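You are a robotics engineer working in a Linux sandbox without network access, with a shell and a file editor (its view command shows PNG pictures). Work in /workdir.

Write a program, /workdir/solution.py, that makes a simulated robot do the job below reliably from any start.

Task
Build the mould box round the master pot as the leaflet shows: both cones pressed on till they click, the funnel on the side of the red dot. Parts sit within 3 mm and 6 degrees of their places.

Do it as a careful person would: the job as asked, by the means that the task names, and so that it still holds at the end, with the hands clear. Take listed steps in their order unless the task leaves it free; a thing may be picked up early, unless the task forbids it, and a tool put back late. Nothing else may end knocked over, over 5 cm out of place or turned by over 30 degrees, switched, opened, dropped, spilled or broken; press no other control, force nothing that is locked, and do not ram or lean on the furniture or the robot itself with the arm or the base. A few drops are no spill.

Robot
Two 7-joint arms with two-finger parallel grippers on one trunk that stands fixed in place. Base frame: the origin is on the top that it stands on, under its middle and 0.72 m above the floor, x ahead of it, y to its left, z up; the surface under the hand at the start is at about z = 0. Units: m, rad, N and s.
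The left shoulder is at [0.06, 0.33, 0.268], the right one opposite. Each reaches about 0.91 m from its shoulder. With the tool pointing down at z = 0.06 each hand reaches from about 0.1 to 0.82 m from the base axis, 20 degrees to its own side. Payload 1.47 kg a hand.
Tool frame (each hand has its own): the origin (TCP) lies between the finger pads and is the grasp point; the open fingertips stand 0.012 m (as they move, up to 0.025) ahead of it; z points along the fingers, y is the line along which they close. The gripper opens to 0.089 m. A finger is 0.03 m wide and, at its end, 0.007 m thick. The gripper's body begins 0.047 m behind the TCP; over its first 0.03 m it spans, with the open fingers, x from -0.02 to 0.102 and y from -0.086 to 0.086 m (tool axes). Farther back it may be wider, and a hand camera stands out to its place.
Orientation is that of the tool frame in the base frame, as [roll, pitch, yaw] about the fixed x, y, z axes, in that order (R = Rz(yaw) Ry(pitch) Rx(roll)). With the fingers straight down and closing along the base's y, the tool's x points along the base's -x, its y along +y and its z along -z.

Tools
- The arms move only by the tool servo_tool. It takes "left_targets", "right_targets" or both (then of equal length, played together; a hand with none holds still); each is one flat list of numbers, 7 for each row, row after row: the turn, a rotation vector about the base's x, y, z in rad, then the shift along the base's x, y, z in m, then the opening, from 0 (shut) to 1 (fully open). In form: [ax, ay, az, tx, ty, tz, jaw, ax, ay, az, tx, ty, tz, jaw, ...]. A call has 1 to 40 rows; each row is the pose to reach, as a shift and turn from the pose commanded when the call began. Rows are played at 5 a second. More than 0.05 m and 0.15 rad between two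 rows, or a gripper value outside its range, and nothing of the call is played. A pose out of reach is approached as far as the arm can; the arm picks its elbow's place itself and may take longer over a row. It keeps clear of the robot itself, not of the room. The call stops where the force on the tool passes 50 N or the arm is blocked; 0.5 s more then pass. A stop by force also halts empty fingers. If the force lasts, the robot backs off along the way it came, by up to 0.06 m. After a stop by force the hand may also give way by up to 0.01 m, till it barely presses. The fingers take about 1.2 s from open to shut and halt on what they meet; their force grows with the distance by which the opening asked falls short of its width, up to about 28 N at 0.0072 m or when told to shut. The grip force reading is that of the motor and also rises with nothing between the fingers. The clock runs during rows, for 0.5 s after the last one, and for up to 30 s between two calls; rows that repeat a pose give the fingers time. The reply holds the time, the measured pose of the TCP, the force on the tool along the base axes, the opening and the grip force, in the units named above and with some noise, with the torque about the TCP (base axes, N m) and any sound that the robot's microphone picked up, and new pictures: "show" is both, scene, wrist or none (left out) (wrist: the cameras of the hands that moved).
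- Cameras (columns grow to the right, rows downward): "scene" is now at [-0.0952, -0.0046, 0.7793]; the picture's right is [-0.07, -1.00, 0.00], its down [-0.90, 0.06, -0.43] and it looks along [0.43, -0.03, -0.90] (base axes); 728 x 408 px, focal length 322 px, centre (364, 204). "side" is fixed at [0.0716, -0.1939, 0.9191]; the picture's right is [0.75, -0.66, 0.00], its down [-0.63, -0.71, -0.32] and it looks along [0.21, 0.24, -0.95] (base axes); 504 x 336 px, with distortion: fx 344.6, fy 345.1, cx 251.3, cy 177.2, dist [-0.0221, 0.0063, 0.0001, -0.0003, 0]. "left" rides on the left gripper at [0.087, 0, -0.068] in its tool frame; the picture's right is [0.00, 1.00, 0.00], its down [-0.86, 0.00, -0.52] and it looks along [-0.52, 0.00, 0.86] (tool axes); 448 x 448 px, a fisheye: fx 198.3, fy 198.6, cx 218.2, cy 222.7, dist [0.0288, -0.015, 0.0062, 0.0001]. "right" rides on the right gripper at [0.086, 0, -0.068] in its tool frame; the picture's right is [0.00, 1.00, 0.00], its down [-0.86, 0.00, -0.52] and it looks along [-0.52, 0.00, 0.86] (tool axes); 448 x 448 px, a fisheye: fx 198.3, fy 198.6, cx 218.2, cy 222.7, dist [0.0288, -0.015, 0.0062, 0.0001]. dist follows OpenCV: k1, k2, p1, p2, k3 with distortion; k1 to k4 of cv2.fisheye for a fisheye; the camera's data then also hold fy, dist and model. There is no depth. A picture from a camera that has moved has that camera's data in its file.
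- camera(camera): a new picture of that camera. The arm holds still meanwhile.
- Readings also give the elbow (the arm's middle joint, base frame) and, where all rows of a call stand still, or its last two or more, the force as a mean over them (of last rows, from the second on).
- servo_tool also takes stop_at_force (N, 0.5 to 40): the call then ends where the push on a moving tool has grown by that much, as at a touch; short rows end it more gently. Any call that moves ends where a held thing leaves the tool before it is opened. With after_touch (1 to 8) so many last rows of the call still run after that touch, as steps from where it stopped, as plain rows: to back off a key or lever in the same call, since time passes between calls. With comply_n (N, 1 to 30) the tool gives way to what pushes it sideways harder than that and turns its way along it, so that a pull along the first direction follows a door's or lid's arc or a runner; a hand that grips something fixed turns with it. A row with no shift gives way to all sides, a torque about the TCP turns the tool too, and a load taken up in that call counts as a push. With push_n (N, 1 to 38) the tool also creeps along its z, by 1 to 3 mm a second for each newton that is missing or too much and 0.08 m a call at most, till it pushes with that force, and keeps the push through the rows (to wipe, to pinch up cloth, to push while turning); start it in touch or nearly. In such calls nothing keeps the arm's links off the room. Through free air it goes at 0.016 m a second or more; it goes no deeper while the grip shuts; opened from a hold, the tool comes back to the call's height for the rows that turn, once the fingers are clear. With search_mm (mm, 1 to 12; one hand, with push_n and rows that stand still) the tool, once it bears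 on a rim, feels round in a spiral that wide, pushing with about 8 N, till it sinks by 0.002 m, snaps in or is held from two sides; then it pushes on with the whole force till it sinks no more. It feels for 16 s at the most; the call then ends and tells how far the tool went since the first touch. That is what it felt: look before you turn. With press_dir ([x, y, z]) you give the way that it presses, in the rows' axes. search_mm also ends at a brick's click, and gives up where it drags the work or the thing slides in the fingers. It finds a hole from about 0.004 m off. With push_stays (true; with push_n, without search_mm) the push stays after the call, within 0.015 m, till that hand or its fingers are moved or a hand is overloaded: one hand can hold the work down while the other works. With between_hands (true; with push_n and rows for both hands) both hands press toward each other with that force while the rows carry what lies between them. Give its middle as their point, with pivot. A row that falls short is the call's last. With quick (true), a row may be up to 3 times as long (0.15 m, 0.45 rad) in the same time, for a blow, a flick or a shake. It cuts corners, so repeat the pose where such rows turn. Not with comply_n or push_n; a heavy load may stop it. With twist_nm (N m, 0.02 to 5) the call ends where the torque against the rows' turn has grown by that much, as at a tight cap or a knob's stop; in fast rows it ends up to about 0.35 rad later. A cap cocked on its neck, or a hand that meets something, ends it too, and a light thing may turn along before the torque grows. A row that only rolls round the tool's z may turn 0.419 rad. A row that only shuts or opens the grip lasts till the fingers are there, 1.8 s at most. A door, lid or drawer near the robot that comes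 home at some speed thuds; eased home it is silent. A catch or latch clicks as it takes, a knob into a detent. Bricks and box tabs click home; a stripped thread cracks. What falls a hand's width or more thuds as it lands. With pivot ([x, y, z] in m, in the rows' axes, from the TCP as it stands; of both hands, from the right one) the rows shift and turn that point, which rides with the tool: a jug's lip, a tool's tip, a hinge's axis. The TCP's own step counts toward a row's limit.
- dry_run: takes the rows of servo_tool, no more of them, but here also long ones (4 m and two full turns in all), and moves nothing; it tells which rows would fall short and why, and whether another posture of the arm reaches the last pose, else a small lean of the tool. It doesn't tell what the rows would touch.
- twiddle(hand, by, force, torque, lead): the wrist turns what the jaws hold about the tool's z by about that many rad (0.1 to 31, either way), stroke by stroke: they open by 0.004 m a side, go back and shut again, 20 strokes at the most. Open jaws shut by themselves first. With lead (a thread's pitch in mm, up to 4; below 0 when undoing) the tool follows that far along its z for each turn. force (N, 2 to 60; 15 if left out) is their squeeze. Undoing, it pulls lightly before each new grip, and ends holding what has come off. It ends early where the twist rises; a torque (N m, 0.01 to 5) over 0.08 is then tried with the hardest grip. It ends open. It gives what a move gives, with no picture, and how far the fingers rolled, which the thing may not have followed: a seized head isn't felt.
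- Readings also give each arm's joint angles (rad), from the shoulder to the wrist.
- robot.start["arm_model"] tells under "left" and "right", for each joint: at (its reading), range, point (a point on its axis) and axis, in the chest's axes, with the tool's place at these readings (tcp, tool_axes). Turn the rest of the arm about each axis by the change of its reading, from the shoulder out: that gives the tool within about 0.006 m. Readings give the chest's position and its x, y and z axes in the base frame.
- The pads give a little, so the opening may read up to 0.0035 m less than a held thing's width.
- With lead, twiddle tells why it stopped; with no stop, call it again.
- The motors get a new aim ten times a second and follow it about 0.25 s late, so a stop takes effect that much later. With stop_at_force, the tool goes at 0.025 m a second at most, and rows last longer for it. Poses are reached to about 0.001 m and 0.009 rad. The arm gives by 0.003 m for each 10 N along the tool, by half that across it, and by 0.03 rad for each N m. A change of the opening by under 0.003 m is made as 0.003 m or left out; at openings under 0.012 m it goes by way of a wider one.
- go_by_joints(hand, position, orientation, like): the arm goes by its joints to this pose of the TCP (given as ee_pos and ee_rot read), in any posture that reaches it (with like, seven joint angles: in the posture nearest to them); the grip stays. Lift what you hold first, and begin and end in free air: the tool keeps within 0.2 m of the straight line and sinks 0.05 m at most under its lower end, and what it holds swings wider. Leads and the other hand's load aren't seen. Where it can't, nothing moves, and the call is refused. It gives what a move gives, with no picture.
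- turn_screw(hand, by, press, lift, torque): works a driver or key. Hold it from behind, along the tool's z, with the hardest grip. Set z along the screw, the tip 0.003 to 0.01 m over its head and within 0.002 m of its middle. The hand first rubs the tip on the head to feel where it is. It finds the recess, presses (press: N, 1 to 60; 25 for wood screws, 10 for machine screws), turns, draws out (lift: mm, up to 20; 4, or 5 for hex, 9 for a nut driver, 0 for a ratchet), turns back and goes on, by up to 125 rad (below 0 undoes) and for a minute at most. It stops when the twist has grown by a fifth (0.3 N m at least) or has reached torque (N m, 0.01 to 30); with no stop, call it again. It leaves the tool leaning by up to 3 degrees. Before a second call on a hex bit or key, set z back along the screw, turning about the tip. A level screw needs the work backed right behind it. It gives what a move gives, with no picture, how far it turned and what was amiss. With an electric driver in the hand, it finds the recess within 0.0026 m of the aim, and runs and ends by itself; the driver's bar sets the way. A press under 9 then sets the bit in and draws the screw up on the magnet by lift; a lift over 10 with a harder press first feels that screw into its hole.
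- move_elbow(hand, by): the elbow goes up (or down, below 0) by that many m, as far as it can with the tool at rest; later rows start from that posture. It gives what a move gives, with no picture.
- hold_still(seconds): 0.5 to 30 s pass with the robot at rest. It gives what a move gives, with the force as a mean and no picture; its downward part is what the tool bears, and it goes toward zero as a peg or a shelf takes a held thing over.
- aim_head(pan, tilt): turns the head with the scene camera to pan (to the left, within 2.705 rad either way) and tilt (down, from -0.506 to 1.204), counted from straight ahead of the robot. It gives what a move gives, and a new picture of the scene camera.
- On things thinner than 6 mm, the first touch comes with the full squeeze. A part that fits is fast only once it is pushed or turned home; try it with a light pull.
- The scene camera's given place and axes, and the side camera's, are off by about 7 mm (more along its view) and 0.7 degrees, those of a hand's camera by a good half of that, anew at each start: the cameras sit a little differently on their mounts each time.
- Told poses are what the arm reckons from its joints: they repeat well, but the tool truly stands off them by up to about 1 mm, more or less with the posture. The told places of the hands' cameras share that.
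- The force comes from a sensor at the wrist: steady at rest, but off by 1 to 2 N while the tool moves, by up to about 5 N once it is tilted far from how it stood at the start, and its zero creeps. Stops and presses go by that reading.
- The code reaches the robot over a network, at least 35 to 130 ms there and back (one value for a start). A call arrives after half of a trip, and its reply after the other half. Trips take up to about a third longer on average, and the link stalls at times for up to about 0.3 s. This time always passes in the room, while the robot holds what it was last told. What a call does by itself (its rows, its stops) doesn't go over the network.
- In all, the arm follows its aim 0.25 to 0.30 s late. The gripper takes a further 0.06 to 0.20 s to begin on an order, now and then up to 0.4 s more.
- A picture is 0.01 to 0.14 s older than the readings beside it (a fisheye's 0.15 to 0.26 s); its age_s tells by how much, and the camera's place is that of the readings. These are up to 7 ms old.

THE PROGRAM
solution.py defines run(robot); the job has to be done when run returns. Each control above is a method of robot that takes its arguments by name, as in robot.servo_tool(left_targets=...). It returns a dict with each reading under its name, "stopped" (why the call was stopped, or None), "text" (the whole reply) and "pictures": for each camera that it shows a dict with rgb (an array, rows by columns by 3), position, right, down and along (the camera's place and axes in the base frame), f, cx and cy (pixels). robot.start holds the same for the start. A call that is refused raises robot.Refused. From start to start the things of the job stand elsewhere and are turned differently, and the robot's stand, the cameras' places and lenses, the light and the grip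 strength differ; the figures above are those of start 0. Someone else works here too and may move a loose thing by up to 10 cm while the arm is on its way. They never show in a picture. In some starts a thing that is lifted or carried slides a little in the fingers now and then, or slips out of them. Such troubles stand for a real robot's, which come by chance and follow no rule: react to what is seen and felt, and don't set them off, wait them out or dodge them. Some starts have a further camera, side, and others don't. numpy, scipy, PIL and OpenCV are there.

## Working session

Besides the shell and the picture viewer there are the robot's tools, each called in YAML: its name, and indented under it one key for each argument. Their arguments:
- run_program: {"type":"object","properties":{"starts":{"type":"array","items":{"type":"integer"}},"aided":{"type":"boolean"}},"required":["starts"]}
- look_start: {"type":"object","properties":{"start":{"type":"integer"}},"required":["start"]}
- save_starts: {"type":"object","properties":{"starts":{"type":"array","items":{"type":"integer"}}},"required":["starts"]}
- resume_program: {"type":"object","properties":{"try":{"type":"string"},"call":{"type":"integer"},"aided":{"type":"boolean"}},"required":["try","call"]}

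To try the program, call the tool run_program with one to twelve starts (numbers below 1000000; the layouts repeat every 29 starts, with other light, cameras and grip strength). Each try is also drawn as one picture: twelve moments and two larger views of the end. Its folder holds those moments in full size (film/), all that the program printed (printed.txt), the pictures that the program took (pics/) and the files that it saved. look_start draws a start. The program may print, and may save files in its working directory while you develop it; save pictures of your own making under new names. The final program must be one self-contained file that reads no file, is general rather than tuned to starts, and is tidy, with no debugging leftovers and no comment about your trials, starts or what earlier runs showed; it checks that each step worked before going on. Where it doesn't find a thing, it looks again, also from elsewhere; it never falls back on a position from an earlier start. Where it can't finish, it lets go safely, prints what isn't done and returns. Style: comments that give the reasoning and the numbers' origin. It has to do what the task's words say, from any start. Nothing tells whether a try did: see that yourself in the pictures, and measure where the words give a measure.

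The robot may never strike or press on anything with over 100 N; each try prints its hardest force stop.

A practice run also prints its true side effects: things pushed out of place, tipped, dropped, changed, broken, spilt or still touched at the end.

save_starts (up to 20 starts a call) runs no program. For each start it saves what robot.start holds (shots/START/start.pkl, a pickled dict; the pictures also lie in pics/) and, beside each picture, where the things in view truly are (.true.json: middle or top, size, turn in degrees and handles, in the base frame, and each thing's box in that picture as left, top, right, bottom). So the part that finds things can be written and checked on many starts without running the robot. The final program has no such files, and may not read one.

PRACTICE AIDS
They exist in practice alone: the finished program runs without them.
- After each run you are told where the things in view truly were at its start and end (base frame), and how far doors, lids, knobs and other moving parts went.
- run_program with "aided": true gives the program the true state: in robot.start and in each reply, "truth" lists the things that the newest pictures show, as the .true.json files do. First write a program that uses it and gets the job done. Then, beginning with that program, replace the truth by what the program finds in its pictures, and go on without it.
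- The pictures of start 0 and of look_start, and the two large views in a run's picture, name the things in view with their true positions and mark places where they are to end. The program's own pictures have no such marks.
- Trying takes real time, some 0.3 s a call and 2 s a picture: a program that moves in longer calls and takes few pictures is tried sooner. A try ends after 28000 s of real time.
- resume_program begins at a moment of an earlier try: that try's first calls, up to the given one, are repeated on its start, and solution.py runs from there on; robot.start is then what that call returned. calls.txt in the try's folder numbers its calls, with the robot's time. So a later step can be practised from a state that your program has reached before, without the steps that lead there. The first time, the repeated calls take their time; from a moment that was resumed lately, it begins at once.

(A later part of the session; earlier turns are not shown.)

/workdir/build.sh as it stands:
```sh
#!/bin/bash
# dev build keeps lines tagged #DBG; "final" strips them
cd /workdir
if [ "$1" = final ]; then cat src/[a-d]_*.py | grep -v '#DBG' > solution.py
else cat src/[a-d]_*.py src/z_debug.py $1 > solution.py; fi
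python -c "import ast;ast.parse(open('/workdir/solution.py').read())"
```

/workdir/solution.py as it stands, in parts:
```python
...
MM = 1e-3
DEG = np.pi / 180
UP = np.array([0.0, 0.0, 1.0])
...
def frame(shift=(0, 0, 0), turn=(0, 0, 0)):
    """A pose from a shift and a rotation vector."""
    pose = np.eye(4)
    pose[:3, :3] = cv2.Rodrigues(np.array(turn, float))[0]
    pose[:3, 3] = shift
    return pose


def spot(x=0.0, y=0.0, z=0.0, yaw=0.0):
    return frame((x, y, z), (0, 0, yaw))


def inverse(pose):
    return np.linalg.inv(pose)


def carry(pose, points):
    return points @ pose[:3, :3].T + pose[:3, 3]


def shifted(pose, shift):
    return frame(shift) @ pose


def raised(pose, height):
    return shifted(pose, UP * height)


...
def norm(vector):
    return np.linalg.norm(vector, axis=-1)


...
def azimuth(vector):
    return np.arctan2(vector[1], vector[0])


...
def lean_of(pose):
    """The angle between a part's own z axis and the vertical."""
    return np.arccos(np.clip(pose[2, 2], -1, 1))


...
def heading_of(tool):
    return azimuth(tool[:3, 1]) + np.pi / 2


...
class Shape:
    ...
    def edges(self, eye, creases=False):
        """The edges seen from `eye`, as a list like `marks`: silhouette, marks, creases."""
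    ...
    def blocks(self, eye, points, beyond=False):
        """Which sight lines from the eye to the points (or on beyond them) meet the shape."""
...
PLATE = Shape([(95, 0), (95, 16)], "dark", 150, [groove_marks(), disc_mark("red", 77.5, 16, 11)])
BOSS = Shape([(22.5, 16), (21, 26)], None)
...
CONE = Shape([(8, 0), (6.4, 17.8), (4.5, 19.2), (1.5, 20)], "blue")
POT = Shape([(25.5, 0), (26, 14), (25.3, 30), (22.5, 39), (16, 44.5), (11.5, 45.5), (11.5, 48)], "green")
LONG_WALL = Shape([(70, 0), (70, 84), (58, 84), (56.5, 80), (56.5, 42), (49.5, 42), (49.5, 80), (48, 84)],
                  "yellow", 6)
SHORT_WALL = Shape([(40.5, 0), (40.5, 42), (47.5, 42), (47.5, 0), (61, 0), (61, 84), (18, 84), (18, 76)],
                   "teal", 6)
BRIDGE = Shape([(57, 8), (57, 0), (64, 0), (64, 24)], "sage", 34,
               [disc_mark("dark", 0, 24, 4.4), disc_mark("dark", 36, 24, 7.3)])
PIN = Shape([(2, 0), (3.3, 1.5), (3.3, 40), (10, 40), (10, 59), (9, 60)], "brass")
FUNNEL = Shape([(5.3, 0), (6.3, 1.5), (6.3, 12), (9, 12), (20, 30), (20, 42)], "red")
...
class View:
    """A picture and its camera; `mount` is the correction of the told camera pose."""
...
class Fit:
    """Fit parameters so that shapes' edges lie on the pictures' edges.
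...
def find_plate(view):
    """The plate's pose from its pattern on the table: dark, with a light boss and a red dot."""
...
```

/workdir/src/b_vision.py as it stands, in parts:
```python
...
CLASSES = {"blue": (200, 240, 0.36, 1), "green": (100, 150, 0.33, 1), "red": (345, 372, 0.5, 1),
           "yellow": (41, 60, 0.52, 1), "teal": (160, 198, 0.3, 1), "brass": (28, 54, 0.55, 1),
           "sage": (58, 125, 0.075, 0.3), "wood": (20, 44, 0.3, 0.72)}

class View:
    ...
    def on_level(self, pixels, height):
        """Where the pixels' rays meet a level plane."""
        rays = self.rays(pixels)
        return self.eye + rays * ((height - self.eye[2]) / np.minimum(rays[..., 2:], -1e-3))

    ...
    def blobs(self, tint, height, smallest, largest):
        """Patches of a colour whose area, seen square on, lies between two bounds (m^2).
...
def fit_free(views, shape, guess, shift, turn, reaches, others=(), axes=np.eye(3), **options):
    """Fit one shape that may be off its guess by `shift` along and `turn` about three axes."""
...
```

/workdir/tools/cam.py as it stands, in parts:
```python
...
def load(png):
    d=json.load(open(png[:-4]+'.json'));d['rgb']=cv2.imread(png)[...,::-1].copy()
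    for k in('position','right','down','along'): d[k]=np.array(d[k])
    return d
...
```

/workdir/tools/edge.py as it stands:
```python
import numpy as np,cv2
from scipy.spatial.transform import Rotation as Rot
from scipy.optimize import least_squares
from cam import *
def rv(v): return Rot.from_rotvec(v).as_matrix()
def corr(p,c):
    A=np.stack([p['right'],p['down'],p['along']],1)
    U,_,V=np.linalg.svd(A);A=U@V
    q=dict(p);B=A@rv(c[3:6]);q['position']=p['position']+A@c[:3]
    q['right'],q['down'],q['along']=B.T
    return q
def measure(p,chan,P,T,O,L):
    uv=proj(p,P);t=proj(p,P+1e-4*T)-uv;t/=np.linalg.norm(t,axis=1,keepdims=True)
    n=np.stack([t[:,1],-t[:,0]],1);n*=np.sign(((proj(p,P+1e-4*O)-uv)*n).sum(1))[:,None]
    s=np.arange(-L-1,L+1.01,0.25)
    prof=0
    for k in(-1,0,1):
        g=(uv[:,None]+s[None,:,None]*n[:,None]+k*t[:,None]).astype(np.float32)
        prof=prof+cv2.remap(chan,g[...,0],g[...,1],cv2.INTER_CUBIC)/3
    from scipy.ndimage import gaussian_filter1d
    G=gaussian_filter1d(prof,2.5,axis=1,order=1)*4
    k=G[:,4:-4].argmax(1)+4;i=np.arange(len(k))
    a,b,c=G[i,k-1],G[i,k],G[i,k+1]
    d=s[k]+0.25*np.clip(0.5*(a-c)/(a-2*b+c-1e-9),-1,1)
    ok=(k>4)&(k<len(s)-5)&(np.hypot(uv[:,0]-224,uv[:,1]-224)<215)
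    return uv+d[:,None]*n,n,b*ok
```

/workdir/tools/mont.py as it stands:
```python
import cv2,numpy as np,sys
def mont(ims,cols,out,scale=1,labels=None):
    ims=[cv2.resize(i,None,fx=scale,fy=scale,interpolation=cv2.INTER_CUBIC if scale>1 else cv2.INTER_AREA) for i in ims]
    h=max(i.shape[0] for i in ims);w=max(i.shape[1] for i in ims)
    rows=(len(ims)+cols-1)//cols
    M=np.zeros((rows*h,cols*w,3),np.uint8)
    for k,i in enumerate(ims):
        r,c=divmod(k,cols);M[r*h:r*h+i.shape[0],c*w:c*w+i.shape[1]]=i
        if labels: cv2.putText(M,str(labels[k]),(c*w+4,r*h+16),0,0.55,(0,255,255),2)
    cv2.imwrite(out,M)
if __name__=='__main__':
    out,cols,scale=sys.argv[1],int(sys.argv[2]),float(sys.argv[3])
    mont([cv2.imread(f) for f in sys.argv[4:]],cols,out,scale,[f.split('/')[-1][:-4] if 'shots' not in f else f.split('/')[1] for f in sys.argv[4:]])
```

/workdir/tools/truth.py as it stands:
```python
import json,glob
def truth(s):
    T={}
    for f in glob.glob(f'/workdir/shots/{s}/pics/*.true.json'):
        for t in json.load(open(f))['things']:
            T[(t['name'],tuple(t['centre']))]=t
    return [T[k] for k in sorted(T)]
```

```bash
cd /workdir && cat > tools/draw.py <<'EOF'
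import sys;sys.path[:0]=['/workdir','/workdir/tools']
import numpy as np,cv2
def overlay(view,things,matches=None,scale=3,box=None,S=None):
    """things: list of (shape,pose)"""
    im=np.clip(view.rgb,0,255).astype(np.uint8)[...,::-1]
    pts=[]
    for shape,pose in things:
        eye=S.carry(S.inverse(pose),view.eye)
        for tint,p,t,o in shape.edges(eye,True):
            pts.append(view.pixels(S.carry(pose,p)))
    pts=np.vstack(pts)
    if box is None:
        lo=np.maximum(pts.min(0)-15,0).astype(int);hi=np.minimum(pts.max(0)+15,view.size).astype(int)
    else: lo,hi=np.array(box[:2]),np.array(box[2:])
    if (hi<=lo).any(): return np.zeros((10,10,3),np.uint8)
    if scale is None: scale=420/max(hi-lo)
    im=cv2.resize(im[lo[1]:hi[1],lo[0]:hi[0]],None,fx=scale,fy=scale,interpolation=cv2.INTER_CUBIC)
    f=lambda p:tuple(int(round(v)) for v in ((p-lo+.5)*scale-.5))
    for p in pts: cv2.circle(im,f(p),1,(255,0,255),-1)
    if matches:
        for v,i,points,pixels,across,found in matches:
            if v is view:
                for p,k in zip(pixels,found): cv2.circle(im,f(p),1,(0,255,0) if k else (0,0,255),-1)
    return im
EOF
cat > tools/t_cal.py <<'EOF'
import sys,time,pickle,glob;sys.path[:0]=['/workdir','/workdir/tools']
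import solution as S
from solution import *
from draw import overlay
from mont import mont
def getview(f,mount=np.eye(4),h='right'):
    r=pickle.load(open(f,'rb'))
    tool=np.eye(4);tool[:3,:3]=Rotation.from_euler('xyz',r[h+'_ee_rot']).as_matrix();tool[:3,3]=r[h+'_ee_pos']
    return View(r['pictures'][h],mount,tool,r[h+'_opening'])
if __name__=='__main__':
    V=[getview(f) for f in sorted(glob.glob('runs/006_start0/shot_*right.pkl'))]
    for v in V: print(np.round(v.tool[:3,3],3),round(np.degrees(heading_of(v.tool))),round(np.degrees(lean_of(v.tool))))
    d=pickle.load(open('shots/0/start.pkl','rb'))
    pl=find_plate(View(d['pictures']['scene']));print(pl[:3,3],np.degrees(azimuth(pl[:3,0])))
    t=time.time()
    G=[find_plate(v) for v in V[:3]];print([None if g is None else (np.round(g[:3,3],3),np.degrees(azimuth(g[:3,0]))) for g in G],time.time()-t)
    guess=G[0]
    t=time.time()
    F=Fit(V,lambda x:[(PLATE,guess@frame(x[:3],x[3:6]))],[.02,.02,.0005,.002,.002,.1,.006,.006,.008,.01,.01,.01],[12,8,5,3,2,2],others=[(BOSS,guess)],lens=lambda x:frame(x[6:9],x[9:12]))
    print(time.time()-t,F.pose[:3,3],np.degrees(azimuth(F.pose[:3,0])),np.round(F.x*1000,2),F.share,F.count,F.merit)
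    print(np.load('view/cal0.npy'))
    mont([overlay(v,[(PLATE,F.pose)],F.matches,None,S=S) for v in V],3,'view/a.png')
EOF
./build.sh && python tools/t_cal.py
```

```text
Traceback (most recent call last):
  File "/workdir/tools/t_cal.py", line 11, in <module>
    V=[getview(f) for f in sorted(glob.glob('runs/006_start0/shot_*right.pkl'))]
       ~~~~~~~^^^
  File "/workdir/tools/t_cal.py", line 8, in getview
    tool=np.eye(4);tool[:3,:3]=Rotation.from_euler('xyz',r[h+'_ee_rot']).as_matrix();tool[:3,3]=r[h+'_ee_pos']
                                                         ~^^^^^^^^^^^^^
KeyError: 'right_ee_rot'
```

```bash
cd /workdir && python - <<'EOF'
import pickle
r=pickle.load(open('runs/006_start0/shot_001_right.pkl','rb'))
print({k:(v if k!='pictures' else {c:{a:b for a,b in p.items() if a!='rgb'} for c,p in v.items()}) for k,v in r.items()})
EOF
cat runs/006_start0/solution.py | tail -40
```

```text
{'stopped': None, 'text': 'taken', 'taken': '', 'pictures': {'right': {'position': array([ 0.3059, -0.0014,  0.1399]), 'right': array([-0.001 ,  1.    , -0.0023]), 'down': array([0.8561, 0.0021, 0.5168]), 'along': array([ 0.5168, -0.0015, -0.8561]), 'f': 198.3, 'cx': 218.2, 'cy': 222.7, 'fy': 198.6, 'dist': array([ 0.0288, -0.015 ,  0.0062,  0.0001]), 'model': 'fisheye', 'age_s': 0.214}}}
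        s.cmd[h]=(p,R)
        pm,Rm=s.pose(h)
        if s.last['stopped'] or 'push_n' in kw or 'comply_n' in kw or np.linalg.norm(pm-p)>0.005: s.cmd[h]=(pm,Rm)
        print(h,'err',np.round((pm-p)*1000,1),np.round(Rot.from_matrix(Rm@R.T).as_rotvec(),3),'F',s.last[h+'_force'],'op',s.last[h+'_opening'],s.last[h+'_grip_force'],s.last['stopped'],'t',s.last['time_s'])
        if verbose: print(s.last['text'])
        return s.last
    def shot(s,cam,name=None):
        r=s.r.camera(camera=cam);p=r['pictures'][cam]
        s.n+=1
        pickle.dump({k:v for k,v in r.items()},open(f'shot_{s.n:03d}_{name or cam}.pkl','wb'))
        return p
def camto(e,h,c,R):
    e.move(h,np.array(c)-R@np.array([0.087,0,-0.068]),R,hold=1); e.shot(h)
def touch(e,h,p,z0,R,jaw,name):
    e.move(h,[p[0],p[1],z0],R,jaw=jaw,hold=6)
    r=e.move(h,[p[0],p[1],z0-0.03],R,stop_at_force=3,step=0.002)
    print('TOUCH',name,r[h+'_ee_pos'],r[h+'_force'],r[h+'_opening'],r['stopped'])
    if name=='t0':print(r['text'])
    e.move(h,[p[0],p[1],z0+0.01],R)
def run(robot):
    e=Ex(robot)
    e.move('left',[0.3,0.6,0.35])
    C=np.array([0.345,0,0])
    e.move('right',[0.42,0,0.15],down(0))
    for yaw,pit,z,back in((0,0,0.14,0.04),(0,0.35,0.16,0.09),(-0.8,0,0.19,0.04),(-1.57,0,0.18,0.04),(-2.3,0,0.14,0.04),(-3.14,0,0.14,0.04),(-3.14,-0.45,0.16,-0.03),(-3.9,0,0.18,0.04),(-3.14,0,0.24,0.08)):
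        R=down(yaw,pit)
        c=C-back*np.array([np.cos(yaw),np.sin(yaw),0])+[0,0,z]
        camto(e,'right',c,R)
        print(e.last['right_joint angles'])
    R=down(-3.14)
    e.move('right',[0.3,0,0.08],R,jaw=0)
    touch(e,'right',[0.345,0.0],0.065,R,0,'boss')
    touch(e,'right',[0.345,0.075],0.055,R,0,'plate')
    e.move('right',[0.2,0.05,0.08],R)
    for j in(0,0.15,0.3,0.45,0.6,0.8,1):
        touch(e,'right',[0.2,0.05],0.035,R,j,'t%g'%j)
        e.shot('right','jaw')
    e.move('right',[0.3,-0.1,0.2],R)
    for rows in([0,0,1.5,0,0,0,1,0,0,3,0,0,0,1,0,0,4.5,0,0,0,1],[0,1.2,0,0.045,0.1,-0.14,1],[0,0,0,0.4,0.5,0,1],[0,0,0,-0.25,0.1,-0.15,1]):
        r=robot.dry_run(right_targets=rows);print({k:v for k,v in r.items()})
```

```bash
cd /workdir && python - <<'EOF'
import re
s=open('tools/t_cal.py').read()
a=s.index("def getview");b=s.index("if __name__")
s=s[:a]+'''NOM=np.eye(4);NOM[:3,:3]=np.array([[0,1,0],[-0.856,0,-0.517],[-0.517,0,0.856]]).T;NOM[:3,3]=[0.086,0,-0.068]
def getview(f,mount=np.eye(4),h='right',opening=0.0887):
    r=pickle.load(open(f,'rb'))
    v=View(r['pictures'][h],mount)
    v.tool=v.told@inverse(NOM);v.opening=opening
    return v
'''+s[b:]
open('tools/t_cal.py','w').write(s)
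EOF
python tools/t_cal.py
```

```text
[ 0.392 -0.001  0.072] 180 180
[ 0.36  -0.001  0.126] 180 160
[ 0.378 -0.034  0.122] 134 180
[ 0.346 -0.048  0.112] 90 180
[ 0.315 -0.036  0.072] 48 180
[ 0.299 -0.001  0.072] 0 180
[ 0.267 -0.001  0.061] 0 154
[0.311 0.031 0.112] -43 180
[ 0.339 -0.001  0.172] 0 180
[3.420000e-01 5.689893e-16 0.000000e+00] -90.00000000000001
[(array([0.342, 0.   , 0.   ]), np.float64(-90.00000000000001)), (array([0.342, 0.   , 0.   ]), np.float64(-90.00000000000001)), (array([ 0.342, -0.004,  0.   ]), np.float64(-90.00000000000001))] 0.9161748886108398
0.1888713836669922 [ 0.33803651 -0.00192642 -0.00181721] -90.12215991428845 [ 1.93 -3.96 -1.82 -2.1  -2.34 -2.13 -2.06 -5.31 -7.66 -4.96  2.08  6.76] 0.9880689350419797 2263 0.7238713169392297
[ 0.33796782 -0.00186221 -0.00693267 -0.00168017 -0.00234699 -0.00498751
 -0.0080544  -0.0039061   0.00176595  0.01170618  0.07513708  0.09508399
  0.04409244  0.05313625  0.00317719  0.00327986  0.07046176  0.07519703
  0.07755175  0.01116659  0.02088581  0.02499133]
```

View /workdir/view/a.png

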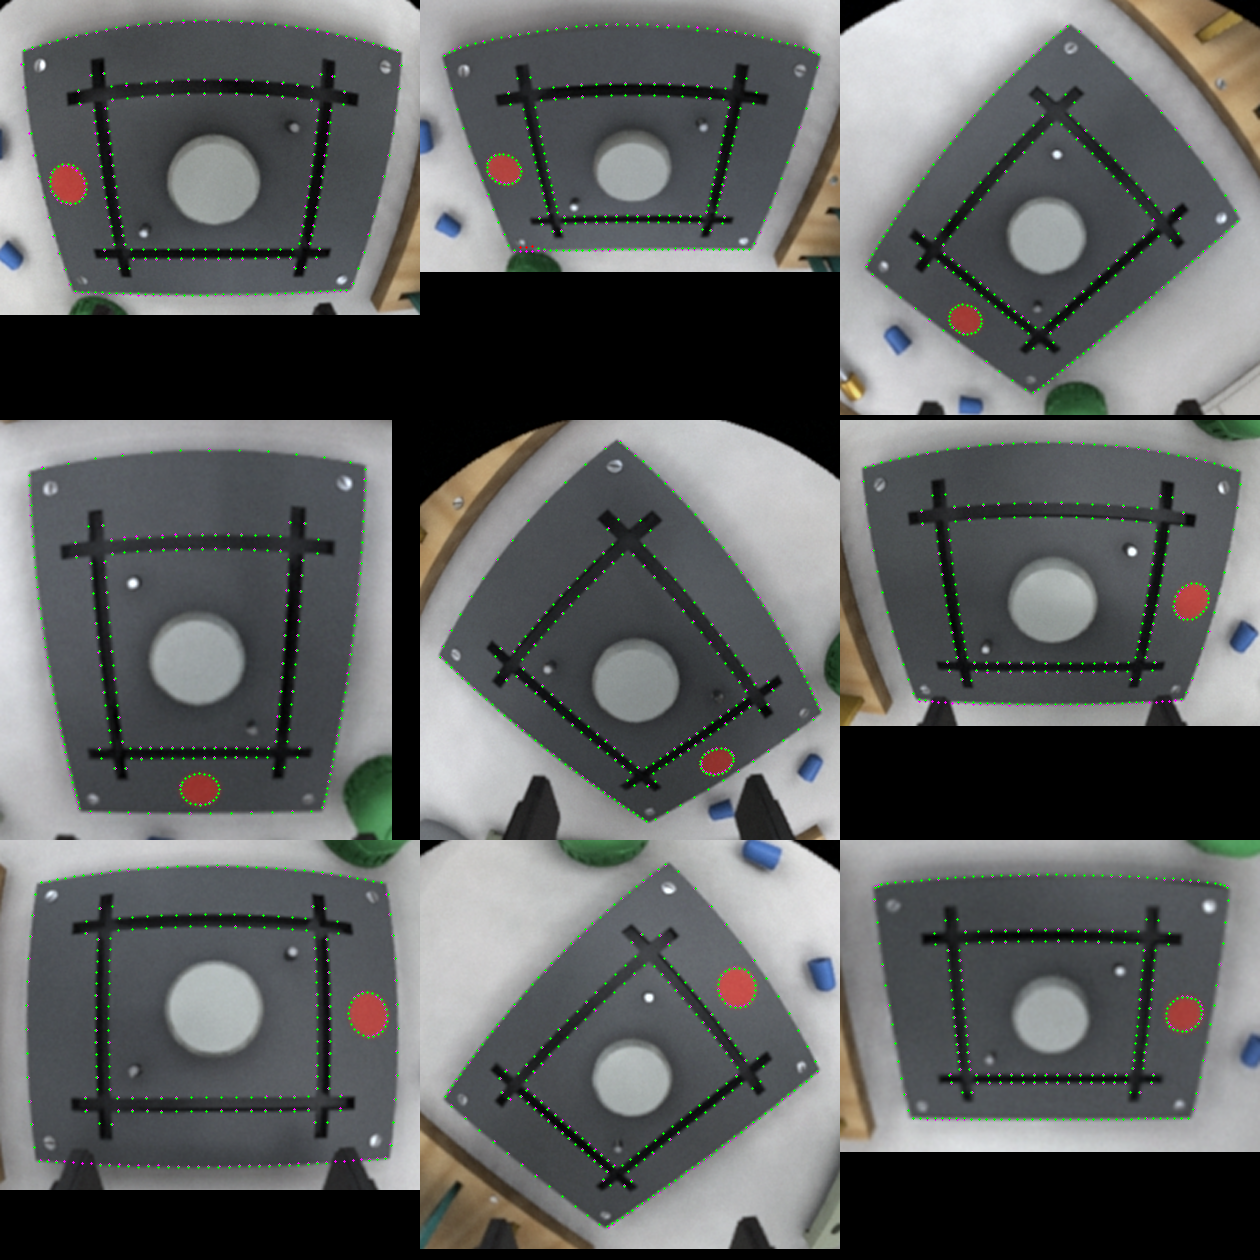

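```bash
cd /workdir && grep TOUCH runs/006_start0/printed.txt; cat tools/fitplate.py | head -70
```

```text
TOUCH boss [0.3447, -0.0004, 0.0507] [0.3, -0.3, 0.9] 0.0 stopped in row 9 (right hand): the force on the tool changed by as much as was asked; the commanded pose now lies on the row's line, as far along as the tool got
TOUCH plate [0.345, 0.0753, 0.0396] [0.4, -0.3, 0.6] 0.0 stopped in row 10 (right hand): the force on the tool changed by as much as was asked; the commanded pose now lies on the row's line, as far along as the tool got
TOUCH t0 [0.2001, 0.0498, 0.024] [0.8, 0.1, 0.8] 0.0 stopped in row 7 (right hand): the force on the tool changed by as much as was asked; the commanded pose now lies on the row's line, as far along as the tool got
TOUCH t0.15 [0.2, 0.0505, 0.0247] [0.1, -0.4, 0.6] 0.0129 stopped in row 7 (right hand): the force on the tool changed by as much as was asked; the commanded pose now lies on the row's line, as far along as the tool got
TOUCH t0.3 [0.1999, 0.0496, 0.0246] [0.2, -0.2, 1.2] 0.0269 stopped in row 7 (right hand): the force on the tool changed by as much as was asked; the commanded pose now lies on the row's line, as far along as the tool got
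TOUCH t0.45 [0.1996, 0.0497, 0.0236] [-0.2, -0.6, 1.1] 0.0401 stopped in row 8 (right hand): the force on the tool changed by as much as was asked; the commanded pose now lies on the row's line, as far along as the tool got
TOUCH t0.6 [0.2005, 0.0511, 0.0219] [0.8, -0.3, 0.8] 0.0527 stopped in row 9 (right hand): the force on the tool changed by as much as was asked; the commanded pose now lies on the row's line, as far along as the tool got
TOUCH t0.8 [0.2001, 0.0494, 0.018] [0.6, 0.4, 0.8] 0.0707 stopped in row 11 (right hand): the force on the tool changed by as much as was asked; the commanded pose now lies on the row's line, as far along as the tool got
TOUCH t1 [0.1998, 0.0501, 0.0119] [0.5, -0.1, 0.9] 0.0887 stopped in row 14 (right hand): the force on the tool changed by as much as was asked; the commanded pose now lies on the row's line, as far along as the tool got
import sys,glob;sys.path.insert(0,'tools')
from edge import *
F=sorted(glob.glob('runs/006_start0/pics/*right.png'))[1:10]
V=[load(f) for f in F]
names='hx hy gx gy wl ws ll ls doty dotr bossr bossz'.split()
d0=np.array([.075,.095,.044,.053,.0035,.0035,.071,.062,.078,.011,.02,.0265])
def model(d):
    hx,hy,gx,gy,wl,ws,ll,ls,doty,dotr,br,bz=d;P=[];T=[];O=[];K=[]
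    def seg(a,b,o,n,k):
        a=np.array([*a,.016]);b=np.array([*b,.016])
        for t in(np.arange(n)+.5)/n: P.append(a+(b-a)*t);T.append((b-a)/np.linalg.norm(b-a));O.append([*o,0]);K.append(k)
    for s in(-1,1):
        seg((s*hx,-hy*.95),(s*hx,hy*.95),(s,0),20,0);seg((-hx*.95,s*hy),(hx*.95,s*hy),(0,s),20,0)
        for e in(-1,1):
            seg((s*gx+e*wl,-.045),(s*gx+e*wl,.045),(e,0),14,1);seg((-.036,s*gy+e*ws),(.036,s*gy+e*ws),(0,e),12,1)
            seg((s*gx-.001,e*ll),(s*gx+.001,e*ll),(0,e),2,1);seg((e*ls,s*gy-.001),(e*ls,s*gy+.001),(e,0),2,1)
    for a in np.arange(24)*np.pi/12:
        u=np.array([np.cos(a),np.sin(a),0]);t=np.array([-u[1],u[0],0])
        P.append(np.array([0,-doty,.016])+dotr*u);T.append(t);O.append(-u);K.append(2)
        P.append(np.array([0,0,bz])+br*u);T.append(t);O.append(-u);K.append(3)
    return map(np.array,(P,T,O,K))
def world(x):
    P,T,O,K=model(x[10:22]);R=rv([0,0,x[2]]);return P@R.T+[x[0],x[1],x[3]],T@R.T,O@R.T,K
x=np.r_[.345,0,0,0,np.zeros(6),d0]
for L in(9,7,5,3,2,2):
    obs=[];P,T,O,K=world(x)
    for v in V:
        q=corr(v,x[4:10]);g=v['rgb'].astype(np.float32)
        uv,n,w=measure(q,g.mean(2),P,T,O,L)
        u2,n2,w2=measure(q,g[...,0]-g[...,1],P,T,O,L);uv[K==2]=u2[K==2];w[K==2]=w2[K==2]
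        side=((q['position']-P)*O).sum(1)
        ok=(w>2)&~((K==0)&(side>-0.003))&~((K==3)&(side<0.003))&(uv[:,1]<262)
        obs.append((ok,uv[ok],n[ok]))
    def res(x):
        P=world(x)[0]
        return np.concatenate([((proj(corr(v,x[4:10]),P[ok])-uv)*n).sum(1) for v,(ok,uv,n) in zip(V,obs)]+[(x[10:22]-d0)*20])
    r=least_squares(res,x,loss='soft_l1',f_scale=.3,x_scale=1e-3);x=r.x
    print(L,len(r.fun),np.median(abs(r.fun)),np.round(x[:10]*1000,2))
print(dict(zip(names,np.round(x[10:]*1000,2).tolist())))
np.save('view/cal0.npy',x)
P=world(x)[0]
for v,(ok,uv,n) in zip(V,obs):
    f=lambda c:((proj(corr(corr(v,x[4:10]),c),P[ok])-uv)*n).sum(1)
    r=least_squares(f,np.zeros(6),loss='soft_l1',f_scale=.3,x_scale=1e-3)
    print(np.round(np.median(abs(f(np.zeros(6)))),2),np.round(np.median(abs(r.fun)),2),np.round(r.x*1000,2))
from mont import mont
mont([ortho(corr(V[i],x[4:10]),[x[0],x[1],0.016+x[3]],[0,-1,0],[-1,0,0],0.2,0.16,0.00025,0.01) for i in(0,3,5,6)],2,'view/b.png')
for v,(ok,uv,n) in zip(V,obs):
    c0=np.array([x[0],x[1],.016])
    f=lambda c:((proj(corr(v,x[4:10]),(P[ok]-c0)@rv(c[3:]).T+c0+c[:3])-uv)*n).sum(1)
    r=least_squares(f,np.zeros(6),loss='soft_l1',f_scale=.3,x_scale=1e-3)
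    print('plate shift',np.round(r.x*1000,2),v['age_s'])
```

```bash
cd /workdir && python tools/mont.py view/a.png 6 0.5 $(ls runs/004_start0/pics/*right.png | tail -n +2) $(ls runs/007_start0/pics/*right.png | tail -n +2) && python tools/mont.py view/b.png 6 0.5 $(ls runs/005_start0/pics/*right.png | tail -n +2)
```

```text
(no output)
```

View /workdir/view/a.png

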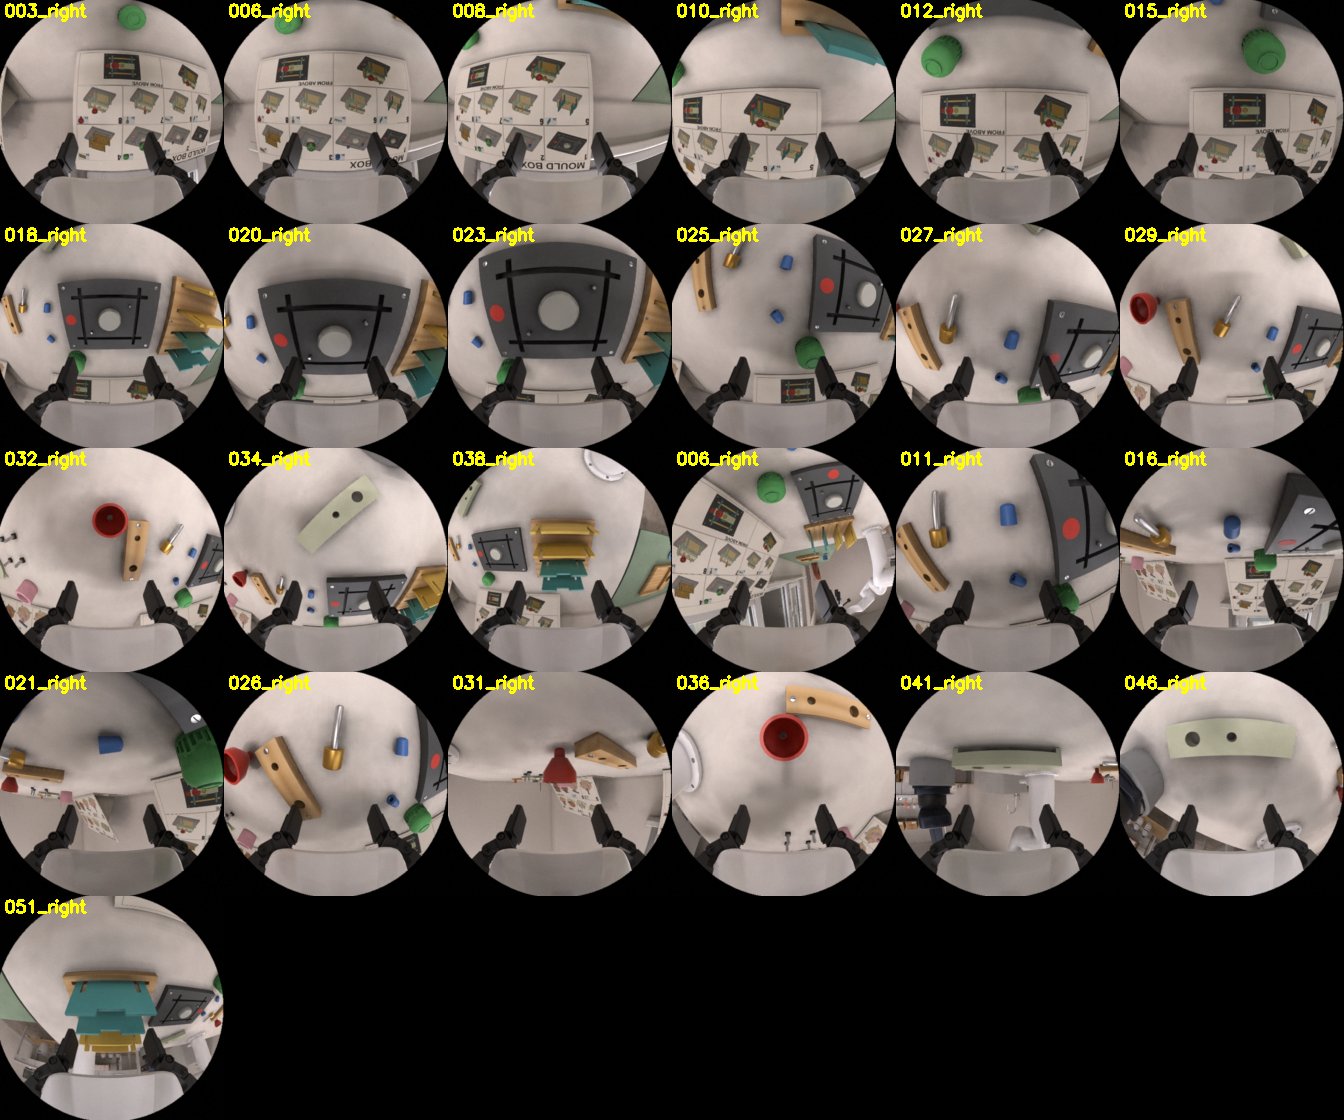

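View /workdir/view/b.png

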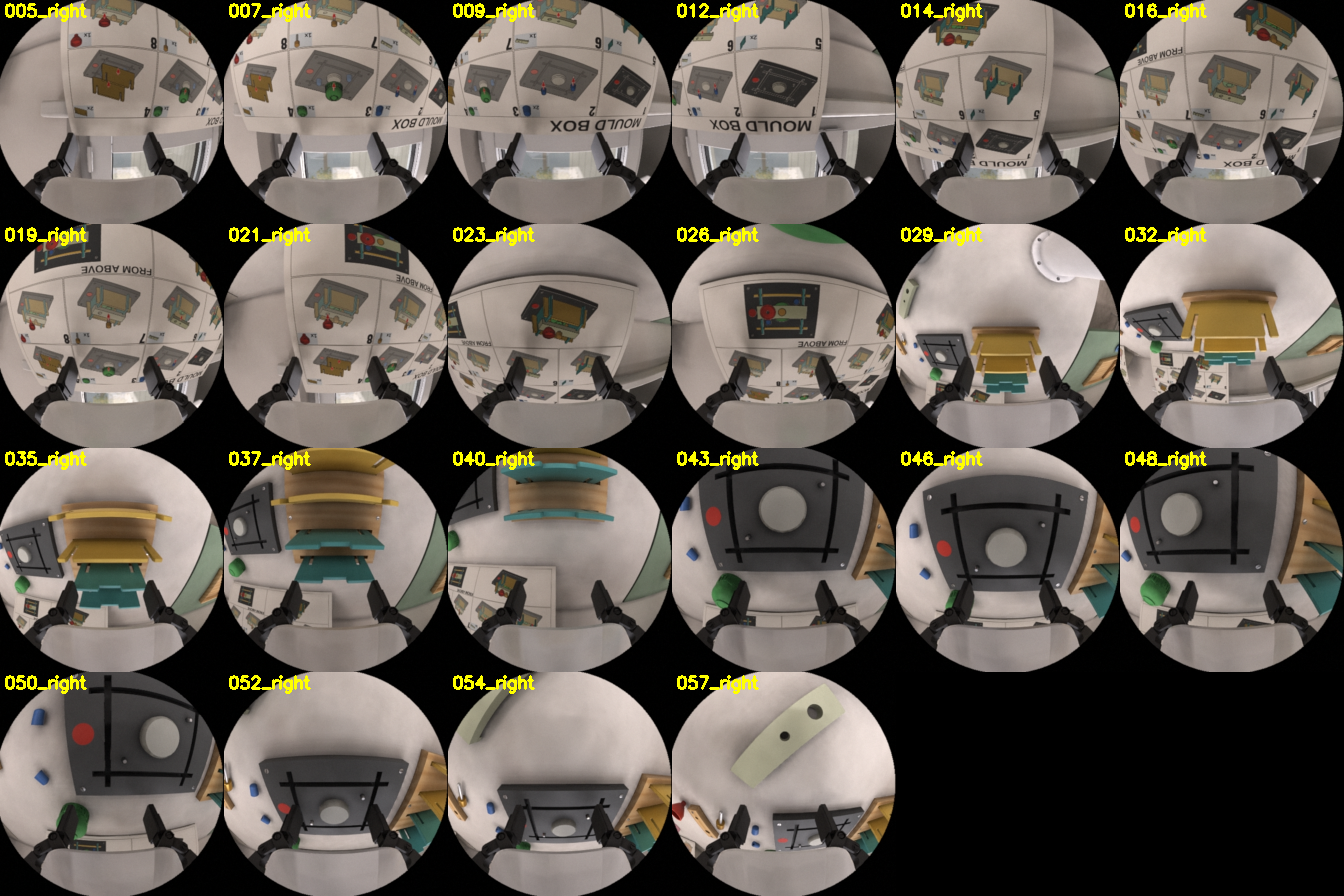

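```bash
cd /workdir && python - <<'EOF'
s=open('src/b_vision.py').read()
s=s.replace('''"brass": (28, 54, 0.55, 1),
           "sage": (58, 125, 0.075, 0.3), "wood": (20, 44, 0.3, 0.72)}''','''"brass": (36, 54, 0.42, 1),
           "sage": (58, 112, 0.075, 0.3), "wood": (20, 36, 0.3, 0.72)}''')
s+='''

# --------------------------------------------------------------------------- loose parts

# The ways in which a part can rest, as turns about its own x and y axes (degrees), the
# most likely first, and the bounds of the area of its colour (cm^2).
RESTS = {CONE: [(0, 95), (0, 0)], POT: [(0, 0), (0, 180), (0, 90)], PIN: [(0, 90), (0, 180)],
         FUNNEL: [(0, 0), (0, 65), (0, 180)], BRIDGE: [(0, 0), (180, 0), (90, 0), (-90, 0)],
         LONG_WALL: [(90, 0)], SHORT_WALL: [(90, 0)]}
AREAS = {CONE: (0.4, 8), POT: (8, 45), PIN: (0.5, 9), FUNNEL: (4.5, 25), BRIDGE: (14, 80),
         LONG_WALL: (40, 200), SHORT_WALL: (40, 200)}


def colour_centre(shape):
    return UP * 50 * MM if shape is PIN else shape.middle


def resting(shape, rest, yaw, floor=0.0):
    """The part at rest, with the centre of its colour above the origin."""
    pose = spot(yaw=yaw) @ frame(turn=(*np.array(rest) * DEG, 0)) @ frame(-colour_centre(shape))
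    return raised(pose, floor - carry(pose, shape.ridges[:, 0])[:, 2].min())


def covers(view, shape, pose, blob):
    """The share of a blob's pixels that the shape accounts for."""
    back = inverse(pose)
    points = view.on_level(view.pixels(blob[::len(blob) // 150 + 1]), -0.01)
    return shape.blocks(carry(back, view.eye), carry(back, points)).mean()


def identify(view, shape, blob, floor, others):
    """Try each rest and each direction of a part on a blob; returns the best fit."""
    pixel = view.pixels(blob).mean(0)
    pixel_size = norm(blob.mean(0) - view.eye) / view.focal[0]
    reach = np.clip(0.3 * shape.radius / pixel_size, 3, 12)
    directions = np.arange(0, 360, 30 if shape is not PIN else 15) * DEG
    if not shape.spun:      # an oblong part lies along the blob's main axis
        main = azimuth(np.linalg.eigh(np.cov(blob[:, :2].T))[1][:, 1])
        directions = main + np.arange(0, 360, 180 if shape is BRIDGE else 90) * DEG

    def fit(guess, reaches):
        found = fit_free([view], shape, guess, (0.01, 0.01, 0), (0, 0, 0.3), reaches, others)
        found.merit *= covers(view, shape, found.pose, blob) * (found.count > 8)
        return found

    fits = []
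    for rest in RESTS[shape]:
        for yaw in [0] if shape.spun and rest[1] % 180 == 0 else directions:
            pose = resting(shape, rest, yaw, floor)
            centre = carry(pose, colour_centre(shape))
            fits.append(fit(shifted(pose, view.on_level(pixel, centre[2]) - centre), [reach, 3]))
    fits.sort(key=lambda found: -found.merit)
    return max((fit(found.pose, [3, 2]) for found in fits[:4]), key=lambda found: found.merit)
'''
open('src/b_vision.py','w').write(s)
EOF
cat > tools/t_det.py <<'EOF'
import sys,time,pickle,glob;sys.path[:0]=['/workdir','/workdir/tools']
import solution as S
from solution import *
from draw import overlay
from mont import mont
from t_cal import getview
from truth import truth
V=[getview(f) for f in sorted(glob.glob('runs/006_start0/shot_*right.pkl'))]
guess=spot(.342,0,0,-np.pi/2)
F=Fit(V,lambda x:[(PLATE,guess@spot(x[0],x[1],0,x[2]))],[.02,.02,.1,.006,.006,.008,.01,.01,.01],[12,8,5,3,2,2],others=[(BOSS,guess)],lens=lambda x:frame(x[3:6],x[6:9]))
print(np.round(F.x*1000,2),F.pose[:3,3],F.merit)
mount=frame(F.x[3:6],F.x[6:9]);plate=F.pose
N={'register cone':CONE,'master pot':POT,'weight pin':PIN,'small funnel':FUNNEL,'pouring bridge':BRIDGE}
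T=[t for t in truth(0) if t['name'] in N]
if __name__=='__main__':
  ims=[];L=[]
  for f in sorted(glob.glob('runs/004_start0/shot_*right.pkl'))[4:]+sorted(glob.glob('runs/007_start0/shot_*right.pkl'))+sorted(glob.glob('runs/006_start0/shot_*right.pkl'))[:4]:
    v=getview(f,mount)
    for name,shape in N.items():
        for b in v.blobs(shape.tint,0.01 if shape in(CONE,PIN) else 0.025,*np.array(AREAS[shape])*1e-4):
            c=b.mean(0)
            if c[0]>0.5 or norm(c-v.eye)>0.3: continue
            t0=time.time();r=identify(v,shape,b,0,[(PLATE,plate)])
            m=carry(r.pose,shape.middle)
            t=min((t for t in T if t['name']==name),key=lambda t:norm(t['centre']-m))
            e=(m-t['centre'])*1000
            yaw=azimuth(r.pose[:3,0 if shape is BRIDGE else 2])/DEG
            print(f[5:8],f[-13:-10],name[:12].ljust(12),'d%.2f'%norm(c-v.eye),'n',len(b),'err',np.round(e,1),'lean',round(lean_of(r.pose)/DEG),'yaw',round(yaw),t['yaw'],'m%.2f s%.2f'%(r.merit,r.share),r.count,'%.1fs'%(time.time()-t0))
            if norm(c-v.eye)<0.2: ims.append(cv2.resize(overlay(v,[(shape,r.pose)],r.matches,None,S=S),None,fx=.5,fy=.5,interpolation=cv2.INTER_AREA));L.append('%s %.2f'%(f[-13:-10],r.merit))
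  mont(ims,7,'view/a.png',1,L)
EOF
./build.sh && python tools/t_det.py
```

```text
[ 1.96 -4.11 -1.19 -2.17 -4.16 -9.16 -4.1   2.67  5.96] [ 0.33789444 -0.00195787  0.        ] 0.6742405270582374
004 005 master pot   d0.15 n 4738 err [ 1.7 -3.   0. ] lean 0 yaw -62 87.0 m0.64 s0.95 112 0.2s
004 006 register con d0.13 n 190 err [ 3.1 -1.3  0.1] lean 95 yaw -77 33.0 m0.27 s0.30 10 0.1s
004 006 master pot   d0.13 n 5705 err [ 1.8 -1.4  2. ] lean 90 yaw 63 87.0 m0.39 s0.53 110 0.2s
004 007 register con d0.23 n 196 err [ 2.1 -3.1  0.1] lean 95 yaw 169 166.0 m0.56 s0.72 40 0.1s
004 007 register con d0.26 n 126 err [ 1.  -4.   0.1] lean 95 yaw -146 33.0 m0.59 s0.76 42 0.1s
004 007 master pot   d0.25 n 747 err [-10.4   2.8   2. ] lean 90 yaw 153 87.0 m0.53 s0.72 74 0.2s
004 007 weight pin   d0.28 n 184 err [ 31.8 -25.8  -0. ] lean 90 yaw 135 63.0 m0.38 s0.54 82 0.3s
004 007 weight pin   d0.29 n 28 err [124.5 363.7   0. ] lean 90 yaw 90 63.0 m0.39 s0.48 83 0.3s
004 008 register con d0.18 n 356 err [ 4.9 -5.   0.1] lean 95 yaw -36 166.0 m0.57 s0.72 36 0.1s
004 008 register con d0.22 n 193 err [ 2.  -5.4  0.1] lean 95 yaw 35 33.0 m0.63 s0.92 39 0.1s
004 008 weight pin   d0.20 n 165 err [-31.9 352.3   0. ] lean 90 yaw 84 63.0 m0.42 s0.67 42 0.2s
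004 008 weight pin   d0.24 n 198 err [ 0.2 -2.9 -0. ] lean 90 yaw -29 63.0 m0.94 s1.00 14 0.2s
004 009 register con d0.17 n 398 err [ 1.1 -3.1  0.1] lean 95 yaw 171 166.0 m0.58 s0.85 39 0.1s
004 009 register con d0.20 n 251 err [ 0.6 -4.5  0.1] lean 95 yaw 26 33.0 m0.74 s0.92 39 0.1s
004 009 weight pin   d0.22 n 334 err [ 28.4 398.2   0. ] lean 90 yaw -95 63.0 m0.35 s0.68 22 0.2s
004 010 register con d0.15 n 537 err [ 0.9 -1.5  0.1] lean 95 yaw 165 166.0 m0.73 s0.81 37 0.1s
004 010 register con d0.15 n 437 err [ 1.3 -2.2  0.1] lean 95 yaw 33 33.0 m0.73 s0.92 36 0.1s
004 010 master pot   d0.18 n 2672 err [ 2.9 -1.1  0. ] lean 0 yaw -53 87.0 m0.62 s0.95 86 0.2s
004 010 weight pin   d0.16 n 588 err [ 0.1 -3.4 -0. ] lean 90 yaw -22 63.0 m0.42 s0.54 70 0.3s
004 011 register con d0.11 n 846 err [ 0.8 -2.   0.1] lean 95 yaw 166 166.0 m0.67 s1.00 36 0.1s
004 011 register con d0.17 n 329 err [ 1.2 -3.1  0.1] lean 95 yaw 29 33.0 m0.61 s0.97 36 0.1s
004 011 master pot   d0.20 n 1145 err [ 2.1 -2.   0. ] lean 0 yaw -33 87.0 m0.79 s0.96 27 0.1s
004 011 weight pin   d0.13 n 911 err [-0.3 -1.7 -0. ] lean 90 yaw -29 63.0 m0.48 s0.64 81 0.3s
004 012 register con d0.16 n 425 err [ 2.1 -1.9  0.1] lean 95 yaw 163 166.0 m0.68 s0.90 40 0.1s
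004 012 register con d0.20 n 203 err [ 2.5 -3.2  0.1] lean 95 yaw 32 33.0 m0.72 s0.92 36 0.1s
004 012 weight pin   d0.14 n 661 err [-0.6 -4.8 -0. ] lean 90 yaw -21 63.0 m0.33 s0.49 86 0.3s
004 012 small funnel d0.16 n 2373 err [  2.9 -31.9  -6.7] lean 65 yaw 73 -108.0 m0.34 s0.48 62 0.2s
004 013 register con d0.24 n 177 err [2.6 1.3 0.1] lean 95 yaw 162 166.0 m0.74 s0.95 39 0.1s
004 013 register con d0.26 n 113 err [ 2.  -0.2  0.1] lean 95 yaw 35 33.0 m0.78 s1.00 35 0.1s
004 013 weight pin   d0.19 n 294 err [ 1.4  0.5 -0. ] lean 90 yaw -32 63.0 m0.38 s0.58 89 0.3s
004 013 small funnel d0.13 n 3638 err [ 1.3 -0.9  0. ] lean 0 yaw -26 -108.0 m0.76 s1.00 48 0.2s
004 014 register con d0.24 n 149 err [ 8.5 -4.4  0.1] lean 95 yaw -11 166.0 m0.61 s0.83 35 0.1s
004 014 weight pin   d0.26 n 122 err [ 37.3 -18.2  -0. ] lean 90 yaw 157 63.0 m0.63 s0.75 36 0.2s
004 014 pouring brid d0.13 n 8798 err [ 1.7 -1.5  0. ] lean 0 yaw 133 133.0 m0.80 s0.98 128 0.1s
007 001 master pot   d0.19 n 2728 err [ 2.  -1.3  0. ] lean 0 yaw 40 87.0 m0.79 s0.98 100 0.2s
007 002 register con d0.09 n 1293 err [ 1.7 -1.8  0.1] lean 95 yaw 166 166.0 m0.70 s0.95 40 0.1s
007 002 register con d0.13 n 629 err [ 2.9 -2.7  0.1] lean 95 yaw 32 33.0 m0.87 s1.00 35 0.1s
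007 002 master pot   d0.17 n 1737 err [-10.   -7.4   2. ] lean 90 yaw -157 87.0 m0.53 s0.78 37 0.1s
007 002 weight pin   d0.12 n 1036 err [ 1.1 -2.  -0. ] lean 90 yaw -27 63.0 m0.55 s0.76 87 0.3s
007 003 register con d0.09 n 1176 err [ 3.7 -1.9  0.1] lean 95 yaw 163 166.0 m0.59 s0.80 35 0.1s
007 003 register con d0.16 n 302 err [ 8.8 -4.2  0.1] lean 95 yaw 29 33.0 m0.77 s0.97 35 0.1s
007 003 weight pin   d0.13 n 863 err [ 37.1 -22.6  -0. ] lean 90 yaw 153 63.0 m0.45 s0.53 68 0.3s
007 004 register con d0.08 n 1512 err [ 2.1 -3.6  0.1] lean 95 yaw 37 33.0 m0.56 s0.87 39 0.1s
007 004 master pot   d0.12 n 8789 err [-15.   -0.2   2. ] lean 90 yaw -64 87.0 m0.36 s0.54 41 0.2s
007 004 weight pin   d0.15 n 907 err [-0.9 -4.4 -0. ] lean 90 yaw -28 63.0 m0.58 s0.68 47 0.3s
007 005 register con d0.12 n 789 err [ 2.3 -0.2  0.1] lean 95 yaw 164 166.0 m0.74 s0.93 40 0.1s
007 005 register con d0.16 n 385 err [ 3.5 -1.   0.1] lean 95 yaw 32 33.0 m0.86 s1.00 35 0.1s
007 005 master pot   d0.23 n 2103 err [ 3.3 -1.1  2. ] lean 90 yaw 39 87.0 m0.47 s0.72 88 0.2s
007 005 weight pin   d0.10 n 1337 err [ 1.5 -0.5 -0. ] lean 90 yaw -31 63.0 m0.39 s0.59 86 0.3s
007 005 small funnel d0.15 n 2899 err [  0.8 -31.5  -6.7] lean 65 yaw 97 -108.0 m0.35 s0.58 36 0.1s
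007 006 weight pin   d0.12 n 1089 err [ 2.5 -1.  -0. ] lean 90 yaw -26 63.0 m0.66 s0.93 27 0.2s
007 006 small funnel d0.18 n 2746 err [ 2.8 -3.8  0. ] lean 0 yaw -28 -108.0 m0.67 s0.91 82 0.2s
007 007 small funnel d0.10 n 6227 err [ 1.2 -1.8  0. ] lean 0 yaw -19 -108.0 m0.40 s0.98 48 0.2s
007 008 pouring brid d0.09 n 8087 err [-0.8 -2.1  0. ] lean 0 yaw 133 133.0 m0.51 s0.76 147 0.1s
006 001 register con d0.19 n 317 err [ 1.1 -3.3  0.1] lean 95 yaw 176 166.0 m0.58 s0.82 40 0.1s
006 001 register con d0.22 n 199 err [ 0.5 -3.8  0.1] lean 95 yaw 28 33.0 m0.65 s0.82 39 0.1s
006 001 weight pin   d0.21 n 78 err [-43.7 350.4  -0. ] lean 90 yaw 0 63.0 m0.53 s0.59 17 0.2s
006 001 weight pin   d0.25 n 291 err [14.3 -0.4  0. ] lean 90 yaw -71 63.0 m0.59 s0.69 16 0.2s
006 002 register con d0.21 n 257 err [ 4.4 -4.3  0.1] lean 95 yaw -30 166.0 m0.52 s0.71 35 0.1s
006 002 register con d0.25 n 137 err [ 1.  -5.   0.1] lean 95 yaw 39 33.0 m0.65 s0.95 39 0.1s
006 002 master pot   d0.26 n 1323 err [ 2.3 -3.1  0. ] lean 0 yaw 115 87.0 m0.78 s0.98 97 0.2s
006 002 weight pin   d0.23 n 311 err [-25.8 390.2  -0. ] lean 90 yaw -97 63.0 m0.52 s0.88 16 0.2s
006 002 weight pin   d0.27 n 200 err [-0.7 -2.8 -0. ] lean 90 yaw -28 63.0 m0.83 s0.96 24 0.2s
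006 003 register con d0.25 n 147 err [ 1.4 -4.1  0.1] lean 95 yaw 171 166.0 m0.65 s0.88 40 0.1s
006 003 register con d0.27 n 114 err [ 0.7 -5.6  0.1] lean 95 yaw 23 33.0 m0.63 s0.79 39 0.1s
006 003 master pot   d0.25 n 1402 err [ 2.6 -3.2 -0. ] lean 0 yaw -160 87.0 m0.81 s0.99 112 0.2s
006 003 weight pin   d0.23 n 316 err [ 27.5 385.1   0. ] lean 90 yaw -93 63.0 m0.34 s0.55 22 0.2s
006 003 pouring brid d0.25 n 1949 err [  7.6 -21.2   0. ] lean 180 yaw 131 133.0 m0.27 s0.40 48 0.1s
006 004 register con d0.25 n 130 err [ 0.8 -4.7  0.1] lean 95 yaw 173 166.0 m0.66 s0.95 39 0.1s
006 004 register con d0.27 n 118 err [ 0.5 -6.   0.1] lean 95 yaw 17 33.0 m0.62 s0.77 39 0.1s
006 004 master pot   d0.24 n 1654 err [ 2.8 -3.5  0. ] lean 0 yaw 48 87.0 m0.79 s1.00 83 0.2s
006 004 weight pin   d0.21 n 118 err [ 27.4 365.2   0. ] lean 90 yaw -86 63.0 m0.25 s0.36 22 0.2s
006 004 pouring brid d0.28 n 1929 err [ 1.1 -2.2 -0. ] lean 0 yaw 133 133.0 m0.69 s0.96 140 0.1s
```

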